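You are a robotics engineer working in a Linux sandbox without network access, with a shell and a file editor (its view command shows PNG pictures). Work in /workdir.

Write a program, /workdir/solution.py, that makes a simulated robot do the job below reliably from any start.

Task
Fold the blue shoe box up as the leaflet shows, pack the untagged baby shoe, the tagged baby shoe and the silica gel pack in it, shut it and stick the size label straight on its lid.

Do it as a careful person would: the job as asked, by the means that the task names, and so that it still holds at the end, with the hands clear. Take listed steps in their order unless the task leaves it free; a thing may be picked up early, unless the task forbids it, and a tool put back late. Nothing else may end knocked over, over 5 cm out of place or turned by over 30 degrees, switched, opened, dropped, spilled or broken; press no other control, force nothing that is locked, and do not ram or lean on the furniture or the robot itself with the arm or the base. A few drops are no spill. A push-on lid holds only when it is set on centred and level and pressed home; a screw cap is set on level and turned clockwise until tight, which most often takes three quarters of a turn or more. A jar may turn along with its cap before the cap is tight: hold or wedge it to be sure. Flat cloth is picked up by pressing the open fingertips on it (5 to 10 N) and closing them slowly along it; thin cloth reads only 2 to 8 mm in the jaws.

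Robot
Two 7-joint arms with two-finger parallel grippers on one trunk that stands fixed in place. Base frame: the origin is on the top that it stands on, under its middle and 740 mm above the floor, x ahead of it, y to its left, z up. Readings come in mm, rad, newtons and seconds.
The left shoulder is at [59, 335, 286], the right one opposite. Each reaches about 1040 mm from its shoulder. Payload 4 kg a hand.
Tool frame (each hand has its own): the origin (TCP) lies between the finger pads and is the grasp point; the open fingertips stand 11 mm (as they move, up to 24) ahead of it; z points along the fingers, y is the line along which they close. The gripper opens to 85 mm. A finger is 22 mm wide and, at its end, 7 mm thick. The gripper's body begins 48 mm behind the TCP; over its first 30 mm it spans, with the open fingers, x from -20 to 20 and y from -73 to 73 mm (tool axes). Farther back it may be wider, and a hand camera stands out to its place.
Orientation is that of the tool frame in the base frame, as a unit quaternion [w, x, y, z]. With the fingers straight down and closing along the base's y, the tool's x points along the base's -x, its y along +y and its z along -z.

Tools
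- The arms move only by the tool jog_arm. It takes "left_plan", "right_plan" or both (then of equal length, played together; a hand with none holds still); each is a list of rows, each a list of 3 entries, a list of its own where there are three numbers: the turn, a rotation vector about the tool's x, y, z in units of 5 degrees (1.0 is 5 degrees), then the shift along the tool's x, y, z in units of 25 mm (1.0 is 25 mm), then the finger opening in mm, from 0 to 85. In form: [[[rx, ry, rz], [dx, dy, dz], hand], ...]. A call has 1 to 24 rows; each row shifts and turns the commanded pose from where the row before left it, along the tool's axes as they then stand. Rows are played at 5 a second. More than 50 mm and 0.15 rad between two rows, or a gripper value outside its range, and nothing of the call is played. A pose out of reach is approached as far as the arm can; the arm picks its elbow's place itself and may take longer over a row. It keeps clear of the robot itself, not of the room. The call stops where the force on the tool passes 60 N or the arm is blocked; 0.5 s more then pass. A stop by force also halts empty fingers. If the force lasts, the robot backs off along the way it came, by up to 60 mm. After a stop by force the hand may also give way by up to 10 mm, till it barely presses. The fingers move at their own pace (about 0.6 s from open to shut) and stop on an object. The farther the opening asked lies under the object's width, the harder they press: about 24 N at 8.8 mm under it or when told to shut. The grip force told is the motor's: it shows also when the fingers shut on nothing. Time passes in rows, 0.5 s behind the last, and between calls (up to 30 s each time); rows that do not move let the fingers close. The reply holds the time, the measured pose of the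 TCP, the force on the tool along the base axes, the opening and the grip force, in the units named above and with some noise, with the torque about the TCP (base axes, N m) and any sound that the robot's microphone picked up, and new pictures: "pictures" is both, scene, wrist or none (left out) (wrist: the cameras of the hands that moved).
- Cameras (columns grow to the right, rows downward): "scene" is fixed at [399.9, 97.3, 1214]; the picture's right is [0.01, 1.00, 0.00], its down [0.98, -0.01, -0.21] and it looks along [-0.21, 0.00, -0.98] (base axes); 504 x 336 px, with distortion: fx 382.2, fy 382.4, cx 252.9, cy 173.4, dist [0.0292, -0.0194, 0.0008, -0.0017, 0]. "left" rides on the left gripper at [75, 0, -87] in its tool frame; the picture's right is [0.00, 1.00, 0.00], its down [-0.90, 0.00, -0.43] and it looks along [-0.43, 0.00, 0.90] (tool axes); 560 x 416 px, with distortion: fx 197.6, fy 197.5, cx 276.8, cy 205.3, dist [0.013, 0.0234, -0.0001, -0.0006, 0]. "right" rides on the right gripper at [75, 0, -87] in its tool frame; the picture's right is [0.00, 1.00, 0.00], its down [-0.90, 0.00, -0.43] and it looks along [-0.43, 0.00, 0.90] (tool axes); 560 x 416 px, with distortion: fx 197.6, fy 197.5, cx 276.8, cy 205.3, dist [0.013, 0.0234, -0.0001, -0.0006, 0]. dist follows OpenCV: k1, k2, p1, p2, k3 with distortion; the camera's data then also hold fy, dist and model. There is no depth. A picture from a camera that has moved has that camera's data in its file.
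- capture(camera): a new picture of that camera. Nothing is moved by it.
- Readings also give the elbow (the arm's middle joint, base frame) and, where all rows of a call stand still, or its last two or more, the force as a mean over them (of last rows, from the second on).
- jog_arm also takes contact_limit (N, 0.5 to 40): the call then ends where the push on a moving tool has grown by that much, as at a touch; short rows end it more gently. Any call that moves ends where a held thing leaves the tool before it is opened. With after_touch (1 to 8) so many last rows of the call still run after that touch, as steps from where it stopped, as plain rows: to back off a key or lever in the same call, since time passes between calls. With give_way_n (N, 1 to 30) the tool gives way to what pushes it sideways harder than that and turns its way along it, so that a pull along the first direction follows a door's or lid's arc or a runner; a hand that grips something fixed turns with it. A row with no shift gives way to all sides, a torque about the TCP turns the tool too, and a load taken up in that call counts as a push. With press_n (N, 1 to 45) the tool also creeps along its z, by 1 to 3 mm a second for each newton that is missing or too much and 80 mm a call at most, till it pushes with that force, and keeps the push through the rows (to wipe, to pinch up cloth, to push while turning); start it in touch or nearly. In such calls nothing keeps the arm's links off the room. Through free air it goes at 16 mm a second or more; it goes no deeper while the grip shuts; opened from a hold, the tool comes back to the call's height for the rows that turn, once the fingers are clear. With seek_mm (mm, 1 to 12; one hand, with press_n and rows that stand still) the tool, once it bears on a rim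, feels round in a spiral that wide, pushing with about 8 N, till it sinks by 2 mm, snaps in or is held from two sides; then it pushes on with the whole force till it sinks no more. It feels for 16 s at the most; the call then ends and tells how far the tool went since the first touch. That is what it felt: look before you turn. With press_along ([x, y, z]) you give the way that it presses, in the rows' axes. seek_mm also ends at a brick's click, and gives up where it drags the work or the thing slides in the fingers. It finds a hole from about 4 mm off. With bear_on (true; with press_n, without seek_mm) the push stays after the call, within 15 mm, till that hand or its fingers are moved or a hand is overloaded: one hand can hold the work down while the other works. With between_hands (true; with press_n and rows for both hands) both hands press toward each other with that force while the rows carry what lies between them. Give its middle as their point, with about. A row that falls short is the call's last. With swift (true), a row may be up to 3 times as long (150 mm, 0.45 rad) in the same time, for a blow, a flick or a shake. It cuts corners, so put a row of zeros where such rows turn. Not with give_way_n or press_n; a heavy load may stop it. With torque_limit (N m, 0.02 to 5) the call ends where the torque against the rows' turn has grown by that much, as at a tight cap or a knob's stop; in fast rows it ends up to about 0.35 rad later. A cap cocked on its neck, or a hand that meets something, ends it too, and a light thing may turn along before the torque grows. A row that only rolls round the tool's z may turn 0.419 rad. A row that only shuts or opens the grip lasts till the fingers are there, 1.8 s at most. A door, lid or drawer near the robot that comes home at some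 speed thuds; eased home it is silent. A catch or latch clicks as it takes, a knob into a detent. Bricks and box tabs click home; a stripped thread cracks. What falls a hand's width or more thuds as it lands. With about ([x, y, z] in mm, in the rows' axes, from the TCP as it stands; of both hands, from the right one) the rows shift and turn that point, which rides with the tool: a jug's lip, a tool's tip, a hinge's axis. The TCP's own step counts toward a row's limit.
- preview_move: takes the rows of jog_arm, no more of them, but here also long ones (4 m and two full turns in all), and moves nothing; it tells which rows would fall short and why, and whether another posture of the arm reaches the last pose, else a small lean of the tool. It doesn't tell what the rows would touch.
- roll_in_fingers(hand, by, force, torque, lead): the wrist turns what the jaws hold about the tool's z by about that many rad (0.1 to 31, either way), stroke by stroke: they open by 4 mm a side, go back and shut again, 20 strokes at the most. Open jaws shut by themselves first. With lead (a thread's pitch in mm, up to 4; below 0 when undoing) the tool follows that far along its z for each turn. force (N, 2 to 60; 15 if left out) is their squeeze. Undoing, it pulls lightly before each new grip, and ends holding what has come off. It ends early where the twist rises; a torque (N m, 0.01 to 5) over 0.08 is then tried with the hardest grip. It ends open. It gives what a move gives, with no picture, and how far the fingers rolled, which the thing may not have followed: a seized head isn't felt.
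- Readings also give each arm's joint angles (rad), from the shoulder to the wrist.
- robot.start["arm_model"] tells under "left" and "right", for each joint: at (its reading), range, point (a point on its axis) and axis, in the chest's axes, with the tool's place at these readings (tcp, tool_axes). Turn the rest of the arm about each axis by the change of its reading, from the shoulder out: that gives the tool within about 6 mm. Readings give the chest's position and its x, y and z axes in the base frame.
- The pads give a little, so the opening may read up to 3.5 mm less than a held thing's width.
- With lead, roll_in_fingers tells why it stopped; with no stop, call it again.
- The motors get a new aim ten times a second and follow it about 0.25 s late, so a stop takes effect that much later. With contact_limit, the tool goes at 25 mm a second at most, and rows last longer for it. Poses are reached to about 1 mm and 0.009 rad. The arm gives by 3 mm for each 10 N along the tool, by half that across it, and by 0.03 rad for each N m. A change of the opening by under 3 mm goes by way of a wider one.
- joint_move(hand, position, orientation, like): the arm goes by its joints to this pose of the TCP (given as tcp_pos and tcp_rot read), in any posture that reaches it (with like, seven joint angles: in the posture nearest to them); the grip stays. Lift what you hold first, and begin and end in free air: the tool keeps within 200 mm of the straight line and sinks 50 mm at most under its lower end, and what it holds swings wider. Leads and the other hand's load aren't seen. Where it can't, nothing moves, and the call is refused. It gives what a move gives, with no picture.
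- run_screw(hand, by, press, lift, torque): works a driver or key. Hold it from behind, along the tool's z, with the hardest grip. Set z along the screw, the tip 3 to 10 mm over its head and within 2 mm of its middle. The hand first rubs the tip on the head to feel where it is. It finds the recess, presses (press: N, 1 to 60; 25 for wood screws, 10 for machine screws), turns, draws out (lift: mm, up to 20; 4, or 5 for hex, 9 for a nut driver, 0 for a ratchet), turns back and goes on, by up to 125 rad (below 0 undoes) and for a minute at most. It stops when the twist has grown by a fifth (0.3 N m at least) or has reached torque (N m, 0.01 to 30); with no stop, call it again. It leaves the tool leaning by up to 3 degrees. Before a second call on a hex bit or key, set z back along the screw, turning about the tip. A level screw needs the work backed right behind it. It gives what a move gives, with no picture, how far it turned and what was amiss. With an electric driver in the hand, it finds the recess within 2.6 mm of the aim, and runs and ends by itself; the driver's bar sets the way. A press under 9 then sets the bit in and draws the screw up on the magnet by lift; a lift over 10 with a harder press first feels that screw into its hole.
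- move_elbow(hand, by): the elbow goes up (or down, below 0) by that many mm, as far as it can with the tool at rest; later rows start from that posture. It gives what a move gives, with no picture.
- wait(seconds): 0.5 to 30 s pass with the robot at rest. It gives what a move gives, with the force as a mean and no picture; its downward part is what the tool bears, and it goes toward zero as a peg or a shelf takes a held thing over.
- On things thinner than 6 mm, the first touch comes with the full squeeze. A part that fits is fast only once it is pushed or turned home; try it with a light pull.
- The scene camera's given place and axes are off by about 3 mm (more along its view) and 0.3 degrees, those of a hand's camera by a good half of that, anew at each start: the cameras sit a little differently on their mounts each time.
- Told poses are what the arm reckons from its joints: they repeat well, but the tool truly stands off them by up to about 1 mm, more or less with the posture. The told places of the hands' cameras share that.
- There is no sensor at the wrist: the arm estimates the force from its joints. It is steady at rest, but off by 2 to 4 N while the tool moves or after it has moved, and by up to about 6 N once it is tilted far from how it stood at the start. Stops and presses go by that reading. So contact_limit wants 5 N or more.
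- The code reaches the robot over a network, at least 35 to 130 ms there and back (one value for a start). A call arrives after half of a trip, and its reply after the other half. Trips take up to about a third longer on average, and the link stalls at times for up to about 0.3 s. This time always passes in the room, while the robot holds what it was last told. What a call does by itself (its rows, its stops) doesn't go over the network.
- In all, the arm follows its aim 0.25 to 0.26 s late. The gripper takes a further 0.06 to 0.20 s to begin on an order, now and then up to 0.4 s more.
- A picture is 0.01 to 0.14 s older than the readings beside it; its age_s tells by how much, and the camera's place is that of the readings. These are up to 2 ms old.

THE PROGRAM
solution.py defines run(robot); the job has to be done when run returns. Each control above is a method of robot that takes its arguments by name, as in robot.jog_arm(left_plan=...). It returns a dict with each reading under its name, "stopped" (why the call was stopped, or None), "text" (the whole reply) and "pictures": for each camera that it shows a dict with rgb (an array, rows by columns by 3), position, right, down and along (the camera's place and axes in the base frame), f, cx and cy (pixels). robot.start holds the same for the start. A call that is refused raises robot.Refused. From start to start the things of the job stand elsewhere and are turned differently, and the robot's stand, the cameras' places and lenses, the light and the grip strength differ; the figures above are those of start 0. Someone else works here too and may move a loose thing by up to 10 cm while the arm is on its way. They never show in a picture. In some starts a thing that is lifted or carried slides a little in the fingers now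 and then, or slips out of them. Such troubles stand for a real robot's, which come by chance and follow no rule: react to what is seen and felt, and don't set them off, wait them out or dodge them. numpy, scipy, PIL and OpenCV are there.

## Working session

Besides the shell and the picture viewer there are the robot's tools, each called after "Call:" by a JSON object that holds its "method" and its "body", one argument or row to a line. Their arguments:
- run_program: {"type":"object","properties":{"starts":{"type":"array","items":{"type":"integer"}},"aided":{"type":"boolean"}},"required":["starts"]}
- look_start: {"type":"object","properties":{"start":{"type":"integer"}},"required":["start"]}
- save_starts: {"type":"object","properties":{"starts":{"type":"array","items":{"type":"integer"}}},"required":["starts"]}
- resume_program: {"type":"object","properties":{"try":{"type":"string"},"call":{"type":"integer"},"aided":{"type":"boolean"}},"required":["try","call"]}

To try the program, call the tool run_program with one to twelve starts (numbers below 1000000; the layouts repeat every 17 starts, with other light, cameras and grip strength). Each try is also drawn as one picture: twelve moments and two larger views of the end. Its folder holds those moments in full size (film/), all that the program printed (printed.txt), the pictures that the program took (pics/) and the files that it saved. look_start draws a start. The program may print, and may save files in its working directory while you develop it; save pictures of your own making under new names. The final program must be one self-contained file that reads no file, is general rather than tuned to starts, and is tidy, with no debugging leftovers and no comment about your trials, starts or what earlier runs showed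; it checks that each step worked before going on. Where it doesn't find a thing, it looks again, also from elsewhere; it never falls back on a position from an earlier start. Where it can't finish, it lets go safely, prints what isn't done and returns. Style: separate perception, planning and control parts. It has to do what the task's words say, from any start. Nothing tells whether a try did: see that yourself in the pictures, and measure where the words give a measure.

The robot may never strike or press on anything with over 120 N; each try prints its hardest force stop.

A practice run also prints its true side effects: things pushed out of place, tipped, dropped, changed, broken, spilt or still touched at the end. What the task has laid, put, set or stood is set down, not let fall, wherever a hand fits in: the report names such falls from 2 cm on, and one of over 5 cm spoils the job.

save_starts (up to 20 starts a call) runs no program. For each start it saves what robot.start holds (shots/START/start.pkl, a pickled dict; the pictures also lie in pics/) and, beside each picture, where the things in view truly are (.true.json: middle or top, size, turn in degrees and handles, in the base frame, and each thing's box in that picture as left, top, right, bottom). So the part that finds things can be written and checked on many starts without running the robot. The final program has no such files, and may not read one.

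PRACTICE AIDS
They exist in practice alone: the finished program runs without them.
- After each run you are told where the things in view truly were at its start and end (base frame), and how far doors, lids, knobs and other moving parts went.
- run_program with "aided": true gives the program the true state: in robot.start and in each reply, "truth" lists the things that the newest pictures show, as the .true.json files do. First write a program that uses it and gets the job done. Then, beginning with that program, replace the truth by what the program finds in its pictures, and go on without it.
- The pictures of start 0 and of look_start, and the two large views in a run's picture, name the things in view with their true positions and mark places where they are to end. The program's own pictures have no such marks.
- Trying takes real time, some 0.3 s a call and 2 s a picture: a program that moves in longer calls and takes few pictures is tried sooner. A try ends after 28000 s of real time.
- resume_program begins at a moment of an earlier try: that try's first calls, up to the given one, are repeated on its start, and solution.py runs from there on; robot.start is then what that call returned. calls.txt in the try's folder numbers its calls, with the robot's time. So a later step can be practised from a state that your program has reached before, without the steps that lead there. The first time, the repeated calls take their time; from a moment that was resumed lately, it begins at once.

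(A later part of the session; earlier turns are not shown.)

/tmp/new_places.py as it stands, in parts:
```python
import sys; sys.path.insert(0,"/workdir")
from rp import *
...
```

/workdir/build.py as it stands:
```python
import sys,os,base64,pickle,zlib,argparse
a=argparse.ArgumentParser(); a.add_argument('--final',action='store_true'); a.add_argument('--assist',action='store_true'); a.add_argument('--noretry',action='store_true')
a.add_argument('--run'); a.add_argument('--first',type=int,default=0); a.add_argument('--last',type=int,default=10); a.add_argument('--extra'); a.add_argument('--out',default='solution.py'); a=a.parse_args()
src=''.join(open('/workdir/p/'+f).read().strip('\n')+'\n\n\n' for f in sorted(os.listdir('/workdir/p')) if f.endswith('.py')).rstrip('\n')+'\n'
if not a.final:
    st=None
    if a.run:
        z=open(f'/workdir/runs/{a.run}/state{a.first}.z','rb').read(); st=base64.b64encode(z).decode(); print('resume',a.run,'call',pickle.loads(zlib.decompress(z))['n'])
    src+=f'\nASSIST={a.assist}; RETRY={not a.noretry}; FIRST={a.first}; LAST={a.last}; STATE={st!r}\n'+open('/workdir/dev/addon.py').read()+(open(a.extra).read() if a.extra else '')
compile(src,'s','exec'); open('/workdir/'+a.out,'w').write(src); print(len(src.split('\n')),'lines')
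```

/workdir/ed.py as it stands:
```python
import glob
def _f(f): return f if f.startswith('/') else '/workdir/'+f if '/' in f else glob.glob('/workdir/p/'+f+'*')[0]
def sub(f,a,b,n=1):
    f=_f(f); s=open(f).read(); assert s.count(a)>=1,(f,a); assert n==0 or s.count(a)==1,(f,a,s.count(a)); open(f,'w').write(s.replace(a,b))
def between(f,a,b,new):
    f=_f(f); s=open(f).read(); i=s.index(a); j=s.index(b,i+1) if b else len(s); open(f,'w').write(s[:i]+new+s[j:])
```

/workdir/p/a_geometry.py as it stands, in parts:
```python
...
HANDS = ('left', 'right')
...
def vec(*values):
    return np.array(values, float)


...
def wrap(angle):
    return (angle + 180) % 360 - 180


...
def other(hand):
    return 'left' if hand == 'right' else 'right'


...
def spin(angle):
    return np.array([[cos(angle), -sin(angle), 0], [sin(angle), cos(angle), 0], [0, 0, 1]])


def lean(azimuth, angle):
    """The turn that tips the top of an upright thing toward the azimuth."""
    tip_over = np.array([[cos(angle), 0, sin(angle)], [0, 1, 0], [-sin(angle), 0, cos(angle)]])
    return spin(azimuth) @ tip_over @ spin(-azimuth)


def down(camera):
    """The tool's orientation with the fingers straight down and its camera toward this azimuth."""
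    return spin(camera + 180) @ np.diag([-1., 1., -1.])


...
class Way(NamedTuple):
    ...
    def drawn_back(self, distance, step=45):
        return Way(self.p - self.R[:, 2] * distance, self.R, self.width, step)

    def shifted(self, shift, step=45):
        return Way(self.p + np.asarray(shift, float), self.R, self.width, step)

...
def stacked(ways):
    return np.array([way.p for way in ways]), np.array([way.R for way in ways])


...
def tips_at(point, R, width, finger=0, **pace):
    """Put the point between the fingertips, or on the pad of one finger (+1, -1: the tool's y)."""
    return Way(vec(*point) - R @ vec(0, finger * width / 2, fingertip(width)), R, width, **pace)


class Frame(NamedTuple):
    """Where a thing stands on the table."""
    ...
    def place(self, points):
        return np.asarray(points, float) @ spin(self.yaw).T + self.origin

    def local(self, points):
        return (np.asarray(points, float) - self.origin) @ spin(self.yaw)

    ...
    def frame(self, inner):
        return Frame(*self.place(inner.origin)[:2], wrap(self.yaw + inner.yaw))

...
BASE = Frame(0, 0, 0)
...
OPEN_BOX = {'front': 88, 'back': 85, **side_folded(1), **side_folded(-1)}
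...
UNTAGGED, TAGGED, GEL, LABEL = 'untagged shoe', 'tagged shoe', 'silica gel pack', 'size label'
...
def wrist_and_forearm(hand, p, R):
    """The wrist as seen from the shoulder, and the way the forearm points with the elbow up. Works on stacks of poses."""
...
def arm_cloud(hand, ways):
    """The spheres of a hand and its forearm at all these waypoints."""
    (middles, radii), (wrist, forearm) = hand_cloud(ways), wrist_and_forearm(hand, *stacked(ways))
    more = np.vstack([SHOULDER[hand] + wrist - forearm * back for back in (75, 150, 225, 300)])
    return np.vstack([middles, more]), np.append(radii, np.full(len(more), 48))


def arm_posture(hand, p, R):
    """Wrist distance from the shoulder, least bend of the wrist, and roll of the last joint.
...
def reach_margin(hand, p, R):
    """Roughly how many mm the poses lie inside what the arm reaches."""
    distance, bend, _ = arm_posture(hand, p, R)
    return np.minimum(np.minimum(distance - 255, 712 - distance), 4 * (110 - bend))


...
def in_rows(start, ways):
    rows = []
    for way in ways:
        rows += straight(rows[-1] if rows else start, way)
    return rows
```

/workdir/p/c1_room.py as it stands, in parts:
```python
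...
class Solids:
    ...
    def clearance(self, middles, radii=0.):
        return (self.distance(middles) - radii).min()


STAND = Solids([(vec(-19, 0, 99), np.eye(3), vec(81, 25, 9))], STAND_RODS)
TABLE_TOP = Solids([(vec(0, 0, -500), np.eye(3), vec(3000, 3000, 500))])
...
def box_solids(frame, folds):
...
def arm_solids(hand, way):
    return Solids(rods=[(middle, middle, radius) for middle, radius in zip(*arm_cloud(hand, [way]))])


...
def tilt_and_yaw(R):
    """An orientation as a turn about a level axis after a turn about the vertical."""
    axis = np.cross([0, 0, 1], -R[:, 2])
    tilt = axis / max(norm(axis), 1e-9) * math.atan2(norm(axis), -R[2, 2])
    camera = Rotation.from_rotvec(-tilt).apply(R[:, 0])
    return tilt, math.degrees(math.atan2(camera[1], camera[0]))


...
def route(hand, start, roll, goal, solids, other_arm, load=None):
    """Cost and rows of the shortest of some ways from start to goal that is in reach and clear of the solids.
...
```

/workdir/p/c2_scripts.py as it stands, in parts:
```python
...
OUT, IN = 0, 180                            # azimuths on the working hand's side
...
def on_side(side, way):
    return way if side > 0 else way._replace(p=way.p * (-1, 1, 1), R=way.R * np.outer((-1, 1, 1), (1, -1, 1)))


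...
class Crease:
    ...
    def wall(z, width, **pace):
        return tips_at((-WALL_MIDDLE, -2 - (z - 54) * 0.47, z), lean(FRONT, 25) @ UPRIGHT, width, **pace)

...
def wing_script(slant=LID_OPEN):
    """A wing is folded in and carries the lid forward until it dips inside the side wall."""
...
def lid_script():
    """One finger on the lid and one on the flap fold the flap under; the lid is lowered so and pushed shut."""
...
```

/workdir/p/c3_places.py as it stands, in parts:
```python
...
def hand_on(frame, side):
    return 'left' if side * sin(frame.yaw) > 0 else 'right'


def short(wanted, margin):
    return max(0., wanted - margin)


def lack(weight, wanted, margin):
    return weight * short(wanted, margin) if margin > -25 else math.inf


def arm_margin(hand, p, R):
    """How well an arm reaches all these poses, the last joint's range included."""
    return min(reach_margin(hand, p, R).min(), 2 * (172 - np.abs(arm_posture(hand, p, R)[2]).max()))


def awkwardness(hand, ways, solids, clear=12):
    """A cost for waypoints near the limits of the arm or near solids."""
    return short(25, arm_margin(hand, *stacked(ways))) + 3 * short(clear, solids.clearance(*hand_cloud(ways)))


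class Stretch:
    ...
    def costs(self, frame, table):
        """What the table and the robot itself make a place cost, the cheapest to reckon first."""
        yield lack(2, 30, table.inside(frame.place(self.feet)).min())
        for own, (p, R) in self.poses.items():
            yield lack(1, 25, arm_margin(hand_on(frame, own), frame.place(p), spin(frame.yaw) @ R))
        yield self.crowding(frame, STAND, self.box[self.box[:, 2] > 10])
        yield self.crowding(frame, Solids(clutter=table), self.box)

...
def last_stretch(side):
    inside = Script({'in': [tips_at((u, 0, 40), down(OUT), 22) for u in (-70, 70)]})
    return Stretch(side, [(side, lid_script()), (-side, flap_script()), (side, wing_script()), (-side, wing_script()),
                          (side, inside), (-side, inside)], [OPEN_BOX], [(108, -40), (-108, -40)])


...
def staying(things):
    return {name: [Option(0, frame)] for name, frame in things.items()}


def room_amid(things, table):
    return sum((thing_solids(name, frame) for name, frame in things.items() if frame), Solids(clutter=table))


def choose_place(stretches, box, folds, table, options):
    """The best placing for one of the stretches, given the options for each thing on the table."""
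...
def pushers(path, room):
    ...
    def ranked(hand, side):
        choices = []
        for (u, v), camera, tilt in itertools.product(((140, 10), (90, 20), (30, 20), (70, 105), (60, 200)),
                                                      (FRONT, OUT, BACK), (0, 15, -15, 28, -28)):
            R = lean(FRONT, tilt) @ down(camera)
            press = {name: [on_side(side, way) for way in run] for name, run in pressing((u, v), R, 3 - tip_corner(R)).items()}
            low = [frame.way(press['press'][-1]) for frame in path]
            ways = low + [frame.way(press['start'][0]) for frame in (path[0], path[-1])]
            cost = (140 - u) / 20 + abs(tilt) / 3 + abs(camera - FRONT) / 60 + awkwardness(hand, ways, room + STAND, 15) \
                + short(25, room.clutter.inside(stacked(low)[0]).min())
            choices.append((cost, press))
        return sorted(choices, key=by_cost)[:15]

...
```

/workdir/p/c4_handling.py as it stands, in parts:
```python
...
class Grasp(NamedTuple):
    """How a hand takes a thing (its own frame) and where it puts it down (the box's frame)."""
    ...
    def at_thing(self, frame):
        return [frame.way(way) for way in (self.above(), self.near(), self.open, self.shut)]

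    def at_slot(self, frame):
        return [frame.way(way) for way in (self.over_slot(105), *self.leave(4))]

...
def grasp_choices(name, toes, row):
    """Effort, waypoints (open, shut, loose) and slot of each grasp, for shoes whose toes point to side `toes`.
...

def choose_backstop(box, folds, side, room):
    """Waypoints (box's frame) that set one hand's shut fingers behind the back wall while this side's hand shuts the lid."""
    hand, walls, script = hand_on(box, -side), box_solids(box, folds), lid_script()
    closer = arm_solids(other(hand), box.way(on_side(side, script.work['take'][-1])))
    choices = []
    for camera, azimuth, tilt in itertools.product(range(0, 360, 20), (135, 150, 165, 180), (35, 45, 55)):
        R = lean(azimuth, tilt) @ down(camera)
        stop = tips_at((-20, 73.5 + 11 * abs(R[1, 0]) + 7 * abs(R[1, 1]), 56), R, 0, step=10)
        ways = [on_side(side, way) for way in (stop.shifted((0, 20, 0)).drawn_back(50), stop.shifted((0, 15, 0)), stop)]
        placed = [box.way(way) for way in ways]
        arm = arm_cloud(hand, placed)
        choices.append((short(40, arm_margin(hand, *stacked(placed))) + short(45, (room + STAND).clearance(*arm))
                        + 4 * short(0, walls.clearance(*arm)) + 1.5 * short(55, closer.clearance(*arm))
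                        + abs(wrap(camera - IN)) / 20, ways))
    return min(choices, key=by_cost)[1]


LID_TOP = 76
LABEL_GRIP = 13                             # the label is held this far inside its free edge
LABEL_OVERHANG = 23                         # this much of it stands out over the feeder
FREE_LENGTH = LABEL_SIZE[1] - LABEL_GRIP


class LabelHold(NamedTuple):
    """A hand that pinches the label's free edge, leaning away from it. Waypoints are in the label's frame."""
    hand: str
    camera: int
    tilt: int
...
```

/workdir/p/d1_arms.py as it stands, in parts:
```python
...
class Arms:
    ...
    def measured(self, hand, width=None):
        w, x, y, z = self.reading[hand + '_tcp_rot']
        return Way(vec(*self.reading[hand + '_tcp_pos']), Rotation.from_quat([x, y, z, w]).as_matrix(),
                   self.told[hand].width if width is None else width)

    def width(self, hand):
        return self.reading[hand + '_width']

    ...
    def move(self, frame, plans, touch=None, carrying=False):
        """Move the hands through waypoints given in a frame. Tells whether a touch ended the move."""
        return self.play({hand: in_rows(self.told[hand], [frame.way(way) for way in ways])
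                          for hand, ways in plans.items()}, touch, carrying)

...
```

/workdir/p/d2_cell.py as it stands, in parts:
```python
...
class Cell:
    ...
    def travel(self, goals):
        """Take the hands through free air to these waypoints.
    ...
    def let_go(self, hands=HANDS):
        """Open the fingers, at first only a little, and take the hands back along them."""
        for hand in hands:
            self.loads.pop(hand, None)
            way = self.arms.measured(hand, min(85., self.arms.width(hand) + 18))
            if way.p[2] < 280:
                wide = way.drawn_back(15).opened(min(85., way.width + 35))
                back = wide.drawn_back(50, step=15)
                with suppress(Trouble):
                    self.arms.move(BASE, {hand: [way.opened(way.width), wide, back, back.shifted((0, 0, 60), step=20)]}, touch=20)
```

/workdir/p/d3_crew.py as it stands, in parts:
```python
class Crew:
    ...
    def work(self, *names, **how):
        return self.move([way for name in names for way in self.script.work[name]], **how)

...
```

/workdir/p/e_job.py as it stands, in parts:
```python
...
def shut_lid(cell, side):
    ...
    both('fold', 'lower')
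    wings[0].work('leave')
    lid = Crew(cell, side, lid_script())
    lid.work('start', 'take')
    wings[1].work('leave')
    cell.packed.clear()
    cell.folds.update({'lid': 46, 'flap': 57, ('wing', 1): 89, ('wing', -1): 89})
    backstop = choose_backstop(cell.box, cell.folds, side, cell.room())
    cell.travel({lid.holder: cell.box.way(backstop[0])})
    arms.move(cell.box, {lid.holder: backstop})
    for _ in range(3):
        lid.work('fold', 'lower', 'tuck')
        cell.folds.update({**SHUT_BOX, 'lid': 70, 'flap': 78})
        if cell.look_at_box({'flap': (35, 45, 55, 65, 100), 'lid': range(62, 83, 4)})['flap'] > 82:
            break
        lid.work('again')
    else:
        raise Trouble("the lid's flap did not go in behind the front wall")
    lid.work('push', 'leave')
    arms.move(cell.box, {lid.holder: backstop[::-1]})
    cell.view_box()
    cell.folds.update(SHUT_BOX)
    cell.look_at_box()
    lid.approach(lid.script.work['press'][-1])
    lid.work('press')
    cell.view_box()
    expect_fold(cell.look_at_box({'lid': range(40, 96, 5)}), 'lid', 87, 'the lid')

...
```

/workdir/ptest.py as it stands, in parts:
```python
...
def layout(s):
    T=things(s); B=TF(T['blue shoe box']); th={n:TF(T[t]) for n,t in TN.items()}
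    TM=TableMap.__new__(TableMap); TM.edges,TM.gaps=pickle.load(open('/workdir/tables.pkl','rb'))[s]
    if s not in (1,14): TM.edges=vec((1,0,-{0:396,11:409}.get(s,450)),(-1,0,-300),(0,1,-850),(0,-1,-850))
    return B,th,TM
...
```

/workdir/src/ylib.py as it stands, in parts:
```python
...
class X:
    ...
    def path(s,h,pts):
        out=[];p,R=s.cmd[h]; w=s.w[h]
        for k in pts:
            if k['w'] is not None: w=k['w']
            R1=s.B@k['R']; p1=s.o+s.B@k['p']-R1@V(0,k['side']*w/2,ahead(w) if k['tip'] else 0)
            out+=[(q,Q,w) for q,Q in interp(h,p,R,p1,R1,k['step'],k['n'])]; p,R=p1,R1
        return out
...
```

```bash
cd /workdir; cat > /tmp/e.py <<'E'
import sys; sys.path.insert(0,'/workdir')
from ed import *
sub('c3','''            yield lack(1, 25, arm_margin(hand_on(frame, own), frame.place(p), spin(frame.yaw) @ R))''','''            margin = arm_margin(hand_on(frame, own), frame.place(p), spin(frame.yaw) @ R)
            yield lack(1, 25, margin) + 3 * short(-9, margin)''')
between('c4','''    choices = []
    for hand, row in itertools.product(HANDS, (1, -1)):''','NUDGE = ','''    choices = []
    for hand in HANDS:
        grasps = [Grasp(effort, hand, *ways, frame) for row in (1, -1) for effort, ways, _ in grasp_choices(name, 1, row)]
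        grasps = [grasp._replace(cost=grasp.cost + awkwardness(hand, grasp.at_thing(frame), around)) for grasp in grasps]
        for grasp, (effort, spot), turn in itertools.product(sorted(grasps, key=by_cost)[:2], spots[:80], (0, 60, -60)):
            grasp = grasp._replace(slot=Frame(*spot[:2], wrap(frame.yaw + turn)))
            choices.append(grasp._replace(cost=grasp.cost + effort + abs(turn) / 20 + awkwardness(hand, grasp.at_slot(BASE), around)))
    return min(choices, key=by_cost)


''')
E
python3 /tmp/e.py; python3 /tmp/new_places.py 0 1 5 10 12 14
```

```text
0 [385. 200. 100.] 1 [26, 0, 27, 22, 0] 77 13 19 None [] 3 5
1 [ 475. -175.  120.] -1 [0, 0, 10, 15, 0] 30 51 10 None [('tagged shoe', 'right', array([ 640., -680., -164.]), 13)] 5 10
5 [415. 150.  90.] 1 [0, 0, 26, 0, 0] 49 41 49 None [('tagged shoe', 'right', array([ 320., -360.,  141.]), 12)] 4 7
10 [ 400. -125.  100.] -1 [6, 15, 0, 25, 0] 21 12 23 None [('size label', Nudge(hand='left', azimuth=180, camera=0, tilt=30), 75)] 6 11
12 [415.  25.  90.] 1 [0, 0, 21, 0, 0] 18 27 21 None [('tagged shoe', 'right', array([ 280., -640.,  113.]), 13)] 4 7
14 [355. 175.  90.] 1 [0, 0, 18, 59, 109] 28 1 -8 [270. 280.   0.] [('tagged shoe', 'left', array([ 440.,  760., -116.]), 55), ('size label', Nudge(hand='left', azimuth=180, camera=0, tilt=5), 67)] 8 20
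```

View /workdir/v/a.png

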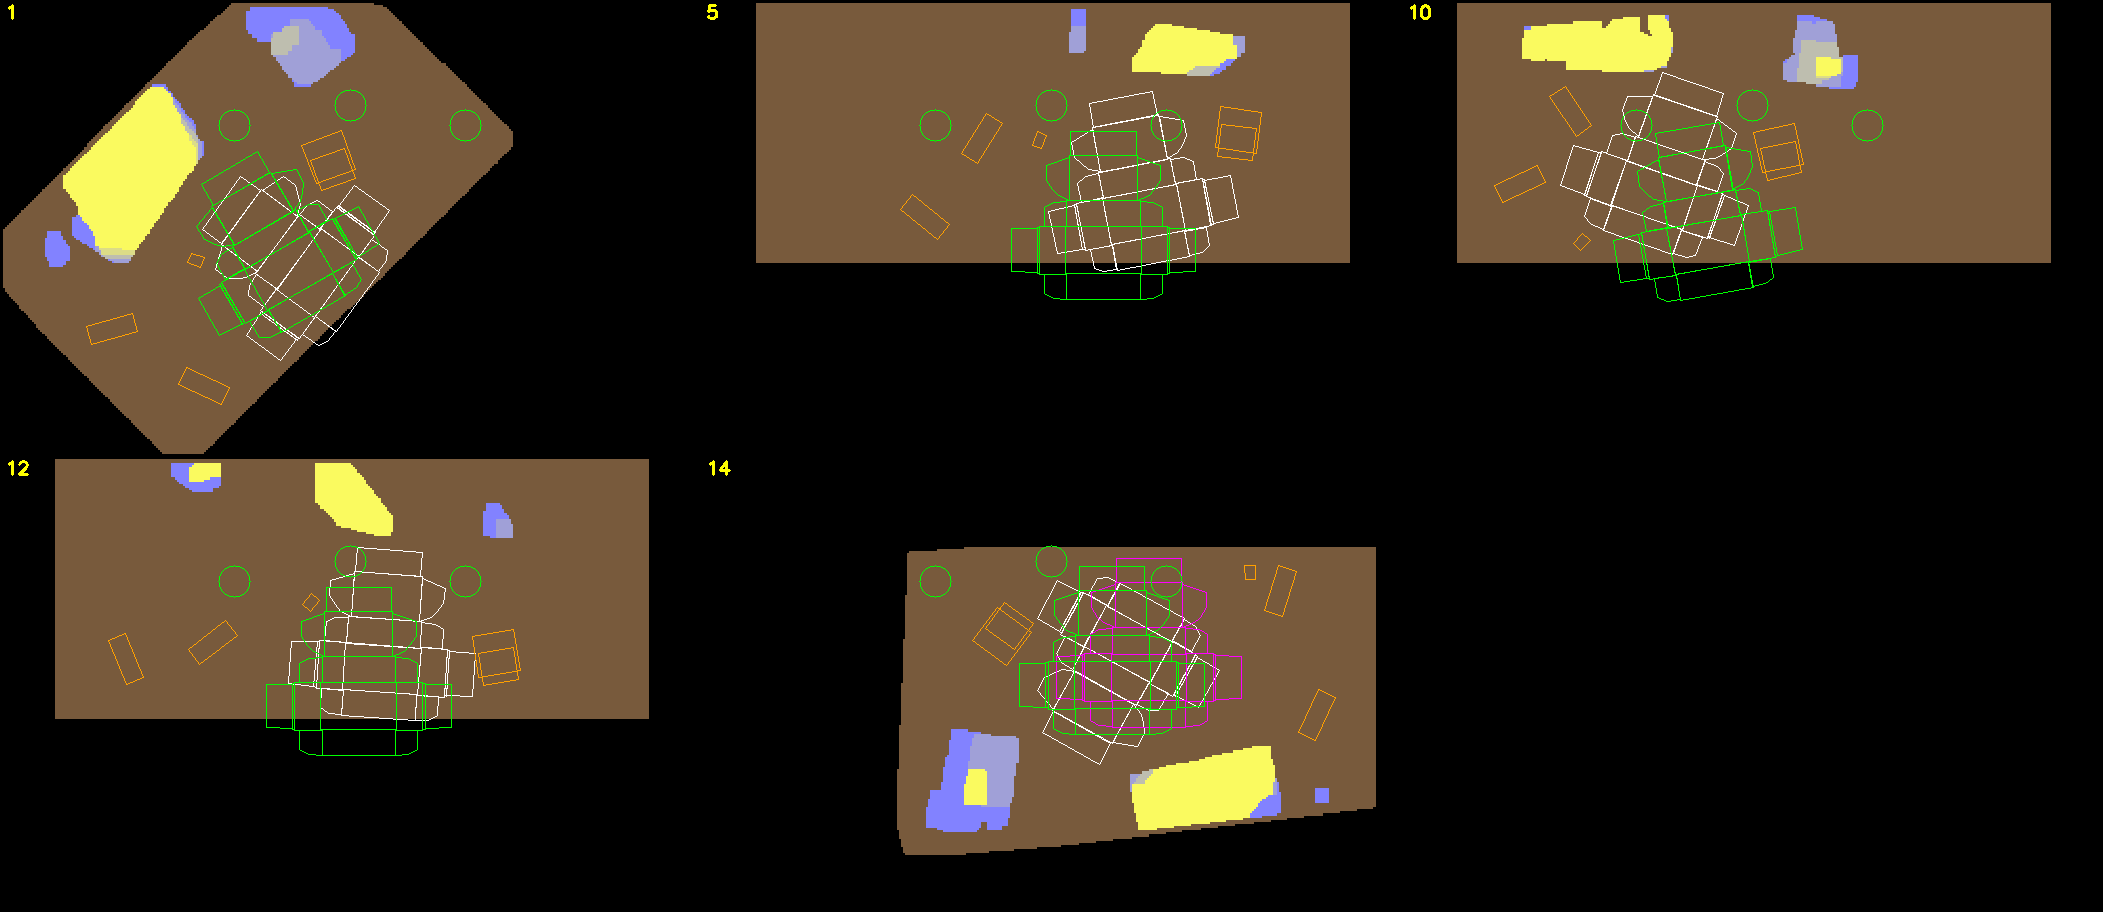

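```bash
cd /workdir; cat > /tmp/e.py <<'E'
import sys; sys.path.insert(0,'/workdir')
from ed import *
sub('d2','''        """Open the fingers, at first only a little, and take the hands back along them."""
        for hand in hands:
            self.loads.pop(hand, None)
''','''        """Set down what is carried, open the fingers, at first only a little, and take the hands back along them."""
        for hand in hands:
            if self.loads.pop(hand, None) and self.arms.width(hand) > max(4, self.arms.told[hand].width + 2):
                way = self.arms.measured(hand)
                with suppress(Trouble):
                    self.arms.move(BASE, {hand: [way.shifted((0, 0, 30 - way.p[2]), step=12)]}, touch=10)
''')
E
python3 /tmp/e.py; python3 build.py; for n in 14 10; do python3 mtest.py $n 2>&1 | grep -v click | cut -c1-220 | head -40; done
```

```text
2659 lines
end
14 robot 620s calls 250 cpu 41s
== 0 find the things call 0 t0
== 1 put the blank in reach call 7 t22
  PLAN choose_place (1, array([355., 175.,  90.])) 8s
  PLAN choose_clearing (array([270., 280.,   0.]), {'tagged shoe': Option(effort=0, frame=None, action=None), 'size label': Option(effort=66.66666666666667, frame=Frame(x=np.float64(185.42751616976344), y=np.float64(-118
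  PLAN choose_spot (np.float64(54.7287737547378), 'left', Frame(x=np.float64(440.0), y=np.float64(760.0), yaw=-116.0)) 2s
  PLAN pushers [('left', array([-70.  , 105.  ,  21.14])), ('right', array([140.  ,  10.  ,  21.14]))] 1s
  PLAN pushers [('left', array([-70.  , 105.  ,  21.14])), ('right', array([ 60.  , 200.  ,  21.14]))] 0s
  PLAN pushers [('left', array([-140.  ,   10.  ,   21.14])), ('right', array([ 70.  , 105.  ,  21.14]))] 0s
  PLAN pushers [('left', array([-140.  ,   10.  ,   21.14])), ('right', array([ 70.  , 105.  ,  21.14]))] 0s
  PLAN pushers [('left', array([-140.  ,   10.  ,   21.14])), ('right', array([ 70.  , 105.  ,  21.14]))] 0s
  PLAN pushers [('left', array([-140.  ,   10.  ,   21.14])), ('right', array([ 70.  , 105.  ,  21.14]))] 0s
  PLAN pushers [('left', array([140.  ,  -1.33,  23.47])), ('right', array([-140.  ,   10.  ,   21.14]))] 0s
  PLAN pushers [('left', array([140.  ,   3.75,  23.16])), ('right', array([-140.  ,   10.  ,   21.14]))] 0s
  PLAN choose_place (1, array([ 355.,  175., -270.])) 8s
  PLAN pushers [('left', array([140.  ,   3.75,  23.16])), ('right', array([-140.  ,   10.  ,   21.14]))] 0s
  PLAN pushers [('left', array([140.  ,  10.  ,  21.14])), ('right', array([-140.  ,   10.  ,   21.14]))] 0s
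  PLAN pushers [('left', array([140.  ,  10.  ,  21.14])), ('right', array([-140.  ,   10.  ,   21.14]))] 0s
== 2 fold up the front and back walls call 57 t142
== 3 fold the first side wall call 85 t209
== 4 fold the second side wall call 110 t271
  PLAN choose_place (-1, []) 0s
== 5 set the box ready for packing call 138 t341
  PLAN choose_place (1, array([ 280.,  100., -280.])) 4s
  PLAN choose_packing (1, {'untagged shoe': 1, 'tagged shoe': -1, 'silica gel pack': 0}) 0s
== 6 pack the untagged shoe call 144 t355
== 7 pack the tagged shoe call 153 t372
== 8 pack the silica gel pack call 164 t399
== 9 shut the box call 175 t423
== 10 stick the label on call 197 t488
  PLAN choose_label_hold (LabelHold(hand='left', camera=0, tilt=25), LabelHold(hand='left', camera=0, tilt=45), Frame(x=np.float64(20.0), y=np.float64(-5.684341886080802e-14), yaw=0.0)) 0s
  PLAN choose_label_hold (LabelHold(hand='left', camera=0, tilt=25), LabelHold(hand='left', camera=0, tilt=45), Frame(x=np.float64(20.0), y=np.float64(-5.684341886080802e-14), yaw=0.0)) 0s
== END call 282 t620
end
10 robot 528s calls 212 cpu 32s
== 0 find the things call 0 t0
== 1 put the blank in reach call 7 t22
  PLAN choose_place (-1, array([ 400., -125.,  100.])) 7s
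  PLAN choose_clearing (None, {'size label': Option(effort=75.0, frame=Frame(x=np.float64(159.72309082137843), y=np.float64(83.2351660256832), yaw=102.0), action=Nudge(hand='left', azimuth=180, camera=0, tilt=30))}) 7s
  PLAN choose_place (-1, array([ 400., -125.,  100.])) 6s
  PLAN pushers [('left', array([140.  ,  10.  ,  21.14])), ('right', array([-140.  ,   -1.33,   23.47]))] 0s
  PLAN pushers [('left', array([140.  ,  10.  ,  21.14])), ('right', array([-140.  ,    3.75,   23.16]))] 0s
  PLAN pushers [('left', array([140.  ,  10.  ,  21.14])), ('right', array([-140.  ,   10.  ,   21.14]))] 0s
  PLAN pushers [('left', array([140.  ,  10.  ,  21.14])), ('right', array([-140.  ,   10.  ,   21.14]))] 0s
== 2 fold up the front and back walls call 24 t65
== 3 fold the first side wall call 52 t133
== 4 fold the second side wall call 77 t194
  PLAN choose_place (1, []) 0s
== 5 set the box ready for packing call 105 t265
  PLAN choose_place (-1, array([ 295., -125.,  100.])) 2s
  PLAN choose_packing (-1, {'untagged shoe': 1, 'tagged shoe': -1, 'silica gel pack': 0}) 1s
== 6 pack the untagged shoe call 111 t278
== 7 pack the tagged shoe call 120 t295
== 8 pack the silica gel pack call 129 t315
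== 9 shut the box call 140 t339
== 10 stick the label on call 162 t406
  PLAN choose_label_hold (LabelHold(hand='left', camera=0, tilt=45), LabelHold(hand='left', camera=0, tilt=35), Frame(x=np.float64(20.00000000000003), y=np.float64(0.0), yaw=0.0)) 0s
  PLAN choose_label_hold (LabelHold(hand='left', camera=0, tilt=45), LabelHold(hand='left', camera=0, tilt=35), Frame(x=np.float64(20.00000000000003), y=np.float64(0.0), yaw=0.0)) 0s
== END call 244 t528
```

```bash
cd /workdir; cat > /tmp/bs.py <<'E'
import sys; sys.path.insert(0,"/workdir")
from rp import *
for s,box,side in ((6,Frame(295,125,90),1),(10,Frame(295,-125,100),-1),(1,Frame(400,-200,120),-1)):
    B,th,TM=layout(s); room=room_amid({LABEL:th[LABEL]},TM)
    folds={**OPEN_BOX,'lid':46,'flap':57,('wing',1):89,('wing',-1):89}
    bs=choose_backstop(box,folds,side,room); hand=hand_on(box,-side)
    start=box.way(on_side(-side,wing_script().work['leave'][-1])); goal=box.way(bs[0])
    oa=arm_solids(other(hand),box.way(on_side(side,lid_script().work['take'][-1])))
    sol=room+STAND+box_solids(box,folds)+TABLE_TOP
    roll=arm_posture(hand,start.p,start.R)[2]
    c,path=route(hand,start,roll,goal,sol,oa)
    print(s,hand,round(c),len(path),'roll',round(roll),round(arm_posture(hand,goal.p,goal.R)[2]),[round(x) for x in (sol.clearance(*arm_cloud(hand,path)),oa.clearance(*arm_cloud(hand,path)),reach_margin(hand,*stacked(path)).min())])
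    print(np.array([box.local(w.p) for w in path[::4]+path[-1:]]).round().tolist())
E
python3 /tmp/bs.py
```

```text
6 right 167 43 roll -24 80 [35, -30, 15]
[[-164.0, -84.0, 197.0], [-134.0, -38.0, 230.0], [-107.0, 18.0, 230.0], [-91.0, 64.0, 230.0], [-83.0, 97.0, 230.0], [-78.0, 118.0, 230.0], [-73.0, 129.0, 230.0], [-67.0, 133.0, 230.0], [-60.0, 133.0, 230.0], [-53.0, 131.0, 230.0], [-50.0, 131.0, 192.0], [-50.0, 131.0, 117.0]]
10 left 103 23 roll 26 95 [41, 1, 47]
[[164.0, -84.0, 197.0], [123.0, 6.0, 230.0], [105.0, 85.0, 230.0], [93.0, 116.0, 230.0], [72.0, 122.0, 230.0], [57.0, 125.0, 192.0], [57.0, 125.0, 117.0]]
1 left 100 33 roll 40 6 [44, 19, 104]
[[164.0, -84.0, 197.0], [146.0, -34.0, 230.0], [134.0, 18.0, 230.0], [125.0, 51.0, 230.0], [114.0, 70.0, 230.0], [97.0, 84.0, 230.0], [79.0, 101.0, 230.0], [66.0, 124.0, 230.0], [65.0, 132.0, 108.0], [65.0, 132.0, 108.0]]
```

```bash
cd /workdir; cat > /tmp/e.py <<'E'
import sys; sys.path.insert(0,'/workdir')
from ed import *
between('c4','def choose_backstop(','LID_TOP = 76','''def choose_backstop(box, folds, side, room):
    """Waypoints (box's frame) that take one hand round the box and set its shut fingers behind the back wall.

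    The hand on this side has hold of the lid meanwhile.
    """
    hand, walls = hand_on(box, -side), box_solids(box, folds)
    closer = arm_solids(other(hand), box.way(on_side(side, lid_script().work['take'][-1])))

    def cost(ways, clear):
        placed = [box.way(on_side(side, way)) for way in ways]
        arm = arm_cloud(hand, placed)
        return (short(40, arm_margin(hand, *stacked(placed))) + short(45, (room + STAND).clearance(*arm))
                + 4 * short(clear, walls.clearance(*arm)) + 1.5 * short(55, closer.clearance(*arm)))

    choices = []
    for camera, azimuth, tilt in itertools.product(range(0, 360, 20), (135, 150, 165, 180), (35, 45, 55)):
        R = lean(azimuth, tilt) @ down(camera)
        stop = tips_at((-20, 73.5 + 11 * abs(R[1, 0]) + 7 * abs(R[1, 1]), 56), R, 0, step=10)
        ways = [stop.shifted((0, 20, 0)).drawn_back(50), stop.shifted((0, 15, 0)), stop]
        choices.append((cost(ways, 0) + abs(wrap(camera - IN)) / 20, ways))
    ways, start = min(choices, key=by_cost)[1], on_side(-1, wing_script().work['leave'][-1])
    detours = [in_rows(start, [start._replace(p=vec(u, -60, z), width=0), ways[0]._replace(p=vec(u, v, z)), ways[0]])
               for u, v, z in itertools.product((-170, -210, -250), (20, 70, 120), (150, 200, 260))]
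    return [on_side(side, way) for way in min(detours, key=lambda detour: cost(detour, 20) + len(detour) / 4) + ways[1:]]


''')
sub('e','''    cell.travel({lid.holder: cell.box.way(backstop[0])})
    arms.move(cell.box, {lid.holder: backstop})''','''    arms.move(cell.box, {lid.holder: backstop})''')
sub('e','''{lid.holder: backstop[::-1]}''','''{lid.holder: backstop[:-4:-1]}''')
E
python3 /tmp/e.py; cat > /tmp/bs.py <<'E'
import sys; sys.path.insert(0,"/workdir")
from rp import *
for s in range(17):
    B,th,TM=layout(s); t=time.time(); th={LABEL:th[LABEL]}
    B={1:Frame(475,-175,120),14:Frame(355,175,90)}.get(s,Frame(400,150*np.sign(B.y) if abs(B.y)>100 else 25,90))
    st,path,_=choose_place([last_stretch(k) for k in (1,-1)],B,OPEN_BOX,TM,staying(th)); box=path[-1] if path else B; side=st.side
    room=room_amid(th,TM)
    folds={**OPEN_BOX,'lid':46,'flap':57,('wing',1):89,('wing',-1):89}
    bs=choose_backstop(box,folds,side,room); hand=hand_on(box,-side); path=[box.way(w) for w in bs]
    oa=arm_solids(other(hand),box.way(on_side(side,lid_script().work['take'][-1])))
    arm=arm_cloud(hand,path); r=arm_posture(hand,*stacked(path))[2]
    print(s,np.round(box),hand,len(path),'roll',r[[0,-1]].round(),abs(r).max().round(),'room,box,arm,reach',[round(x) for x in ((room+STAND).clearance(*arm),box_solids(box,folds).clearance(*arm_cloud(hand,path[:-3])),oa.clearance(*arm),reach_margin(hand,*stacked(path)).min())],bs[len(bs)//2].p.round())
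E
python3 /tmp/bs.py
```

```text
0 [295. 125.  80.] right 23 roll [-28.  48.] 157.0 room,box,arm,reach [43, 57, 52, 25] [-170.   65.  260.]
1 [ 385. -225.  160.] left 15 roll [  38. -105.] 108.0 room,box,arm,reach [8, 24, 62, 79] [170.  41. 150.]
2 [ 295. -125.  100.] left 27 roll [ 28. 111.] 111.0 room,box,arm,reach [41, 52, 45, 21] [170.  24. 260.]
3 [ 295. -125.  100.] left 23 roll [ 28. -48.] 157.0 room,box,arm,reach [43, 57, 52, 25] [170.  65. 260.]
4 [295. 125.  80.] right 23 roll [-28.  48.] 157.0 room,box,arm,reach [43, 57, 52, 25] [-170.   65.  260.]
5 [295. 125.  80.] right 23 roll [-28.  48.] 157.0 room,box,arm,reach [43, 57, 52, 25] [-170.   65.  260.]
6 [295. 125.  80.] right 23 roll [-28.  48.] 157.0 room,box,arm,reach [43, 57, 52, 25] [-170.   65.  260.]
7 [295. 125.  80.] right 23 roll [-28.  48.] 157.0 room,box,arm,reach [43, 57, 52, 25] [-170.   65.  260.]
8 [295. 125.  80.] right 23 roll [-28.  48.] 157.0 room,box,arm,reach [43, 57, 52, 25] [-170.   65.  260.]
9 [ 295. -125.  100.] left 27 roll [ 28. 111.] 111.0 room,box,arm,reach [41, 52, 45, 21] [170.  24. 260.]
10 [ 310. -250.  130.] left 16 roll [ 47. -74.] 88.0 room,box,arm,reach [32, 25, 55, 55] [170.  11. 200.]
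11 [ 295. -125.  100.] left 23 roll [ 28. -48.] 157.0 room,box,arm,reach [43, 57, 52, 25] [170.  65. 260.]
12 [295. 125.  80.] right 23 roll [-28.  48.] 157.0 room,box,arm,reach [43, 57, 52, 25] [-170.   65.  260.]
13 [ 295. -125.  100.] left 23 roll [ 28. -48.] 157.0 room,box,arm,reach [43, 57, 52, 25] [170.  65. 260.]
14 [280. 100.  80.] right 19 roll [-25. 123.] 172.0 room,box,arm,reach [39, 52, 39, 2] [-170.   41.  260.]
15 [ 295. -125.  100.] left 21 roll [ 28. -69.] 166.0 room,box,arm,reach [41, 44, 45, 20] [170.  -2. 260.]
16 [295. 125.  80.] right 23 roll [-28.  48.] 157.0 room,box,arm,reach [43, 57, 52, 25] [-170.   65.  260.]
```

```bash
cd /workdir; cat >> /tmp/bs.py <<'E'
    p,R=stacked(path); w,f=wrist_and_forearm(hand,p,R); print('   bend',np.degrees(np.arccos((f*R[...,2]).sum(-1))).round()[::2],'roll',r.round()[::2],'tilt',np.round(np.degrees(tilt_and_yaw(bs[-1].R)[0])),round(tilt_and_yaw(bs[-1].R)[1]))
E
sed -i 's/for s in range(17)/for s in (0,1,2,10,14,15)/' /tmp/bs.py; python3 /tmp/bs.py
```

```text
0 [295. 125.  80.] right 23 roll [-28.  48.] 157.0 room,box,arm,reach [43, 57, 52, 25] [-170.   65.  260.]
   bend [ 95. 101.  88.  75.  62.  47.  28.  27.  31.  24.  24.  25.] roll [ -28.  -31.  -39.  -46.  -55.  -71. -109.  157.  120.   91.   65.   48.] tilt [-17. -30.   0.] 180
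1 [ 385. -225.  160.] left 15 roll [  38. -105.] 108.0 room,box,arm,reach [8, 24, 62, 79] [170.  41. 150.]
   bend [41. 23. 14. 29. 48. 56. 53. 50.] roll [  38.   22.  -46.  -89. -101. -105. -108. -105.] tilt [-0. 55.  0.] -60
2 [ 295. -125.  100.] left 27 roll [ 28. 111.] 111.0 room,box,arm,reach [41, 52, 45, 21] [170.  24. 260.]
   bend [ 95. 101.  96.  89.  81.  72.  62.  52.  42.  33.  25.  21.  24.  25.] roll [ 28.  31.  23.  15.   9.   3.  -0.  -2.  -1.   6.  30.  68.  95. 111.] tilt [-17.  30.   0.] 160
10 [ 310. -250.  130.] left 16 roll [ 47. -74.] 88.0 room,box,arm,reach [32, 25, 55, 55] [170.  11. 200.]
   bend [67. 49. 30. 10. 19. 29. 29. 28.] roll [ 47.  48.  48.  20. -83. -84. -81. -78.] tilt [-0. 45.  0.] -40
14 [280. 100.  80.] right 19 roll [-25. 123.] 172.0 room,box,arm,reach [39, 52, 39, 2] [-170.   41.  260.]
   bend [93. 99. 82. 65. 47. 30. 28. 23. 26. 28.] roll [ -25.  -29.  -29.  -33.  -45.  -92. -153.  168.  140.  123.] tilt [-17. -30.   0.] -100
15 [ 295. -125.  100.] left 21 roll [ 28. -69.] 166.0 room,box,arm,reach [41, 44, 45, 20] [170.  -2. 260.]
   bend [ 95. 101.  87.  73.  58.  40.  22.  18.  19.  24.  25.] roll [  28.   31.   37.   44.   53.   69.  117. -165. -112.  -85.  -69.] tilt [-17.  30.   0.] -20
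```

```bash
cd /workdir; cat > /tmp/e.py <<'E'
import sys; sys.path.insert(0,'/workdir')
from ed import *
between('c4','    def cost(ways, clear):','LID_TOP = 76','''    def cost(ways, clear):
        placed = [box.way(on_side(side, way)) for way in ways]
        arm, rolls = arm_cloud(hand, placed), np.unwrap(arm_posture(hand, *stacked(placed))[2], period=360)
        return (short(40, arm_margin(hand, *stacked(placed))) + short(np.abs(rolls).max(), 150)
                + short(np.abs(np.diff(rolls)).max(), 18) + short(45, (room + STAND).clearance(*arm))
                + 4 * short(clear, walls.clearance(*arm)) + 1.5 * short(55, closer.clearance(*arm)))

    stops, choices, start = [], [], on_side(-1, wing_script().work['leave'][-1])
    for camera, azimuth, tilt in itertools.product(range(0, 360, 20), (135, 150, 165, 180), (35, 45, 55)):
        R = lean(azimuth, tilt) @ down(camera)
        stop = tips_at((-20, 73.5 + 11 * abs(R[1, 0]) + 7 * abs(R[1, 1]), 56), R, 0, step=10)
        ways = [stop.shifted((0, 20, 0)).drawn_back(50), stop.shifted((0, 15, 0)), stop]
        stops.append((cost(ways, 0), ways))
    for (effort, ways), u, v, z in itertools.product(sorted(stops, key=by_cost)[:16], (-170, -220), (20, 90), (160, 210, 260)):
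        detour = in_rows(start, [start._replace(p=vec(u, -60, z), width=0), ways[0]._replace(p=vec(u, v, z)), ways[0]])
        choices.append((effort + cost(detour, 20) + len(detour) / 4, detour + ways[1:]))
    return [on_side(side, way) for way in min(choices, key=by_cost)[1]]


''')
E
python3 /tmp/e.py; time python3 /tmp/bs.py
```

```text
0 [295. 125.  80.] right 27 roll [ -28. -111.] 111.0 room,box,arm,reach [41, 55, 45, 23] [-170.   37.  260.]
   bend [ 95. 101.  96.  88.  80.  71.  62.  52.  43.  35.  27.  22.  24.  25.] roll [ -28.  -31.  -23.  -16.   -9.   -5.   -2.   -1.   -4.  -13.  -34.  -69.  -95. -111.] tilt [-17. -30.   0.] 20
1 [ 385. -225.  160.] left 27 roll [47. 56.] 66.0 room,box,arm,reach [24, 29, 39, 119] [170.  -9. 210.]
   bend [44. 44. 44. 46. 47. 49. 51. 52. 52. 51. 50. 47. 47. 41.] roll [47. 57. 61. 64. 66. 66. 65. 64. 62. 61. 60. 57. 53. 56.] tilt [-0. 35.  0.] 140
2 [ 295. -125.  100.] left 27 roll [ 28. 111.] 111.0 room,box,arm,reach [41, 55, 45, 23] [170.  37. 260.]
   bend [ 95. 101.  96.  88.  80.  71.  62.  52.  43.  35.  27.  22.  24.  25.] roll [ 28.  31.  23.  16.   9.   5.   2.   1.   4.  13.  34.  69.  95. 111.] tilt [-17.  30.   0.] 160
10 [ 310. -250.  130.] left 16 roll [ 42. -74.] 82.0 room,box,arm,reach [27, 14, 55, 38] [170.  11. 160.]
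   bend [63. 46. 29. 17. 24. 31. 30. 28.] roll [ 42.  40.  30.  -9. -61. -72. -78. -78.] tilt [-0. 45.  0.] -40
14 [280. 100.  80.] right 27 roll [ -25. -117.] 117.0 room,box,arm,reach [27, 55, 45, 4] [-170.   37.  260.]
   bend [93. 99. 94. 87. 79. 70. 61. 53. 44. 38. 30. 24. 26. 28.] roll [ -25.  -29.  -21.  -14.   -8.   -4.   -1.   -2.   -7.  -17.  -38.  -72. -100. -117.] tilt [-17. -30.   0.] 20
15 [ 295. -125.  100.] left 27 roll [ 28. 111.] 111.0 room,box,arm,reach [41, 55, 45, 23] [170.  37. 260.]
   bend [ 95. 101.  96.  88.  80.  71.  62.  52.  43.  35.  27.  22.  24.  25.] roll [ 28.  31.  23.  16.   9.   5.   2.   1.   4.  13.  34.  69.  95. 111.] tilt [-17.  30.   0.] 160
real	0m28.422s
user	0m28.473s
sys	0m0.132s
```

```bash
cd /workdir; python3 build.py; python3 mtest.py 1 5 12 3 2>&1 | grep -v click | cut -c1-200 | head -40
```

```text
2668 lines
end
1 robot 532s calls 216 cpu 37s
  TIGHT come_to travel right reach -8 at 19/23 [ 616. -656.  300.] [720. 103. 136.] roll 136 at 19
  TIGHT shut_lid  left reach 136 at 13/23 [ 295. -212.  176.] [576.  54. 113.] roll 176 at 7
end
5 robot 523s calls 215 cpu 23s
  TIGHT shut_lid  right reach 135 at 13/23 [238. 194. 176.] [577.  62. -87.] roll 173 at 4
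end
12 robot 524s calls 216 cpu 27s
  TIGHT shut_lid  left reach -10 at 4/8 [386. 205. 130.] [622. 113.   4.] roll 4 at 4
end
3 robot 514s calls 207 cpu 17s
  TIGHT shut_lid  right reach -10 at 4/8 [ 386. -205.  130.] [622. 113.  -4.] roll 4 at 4
```

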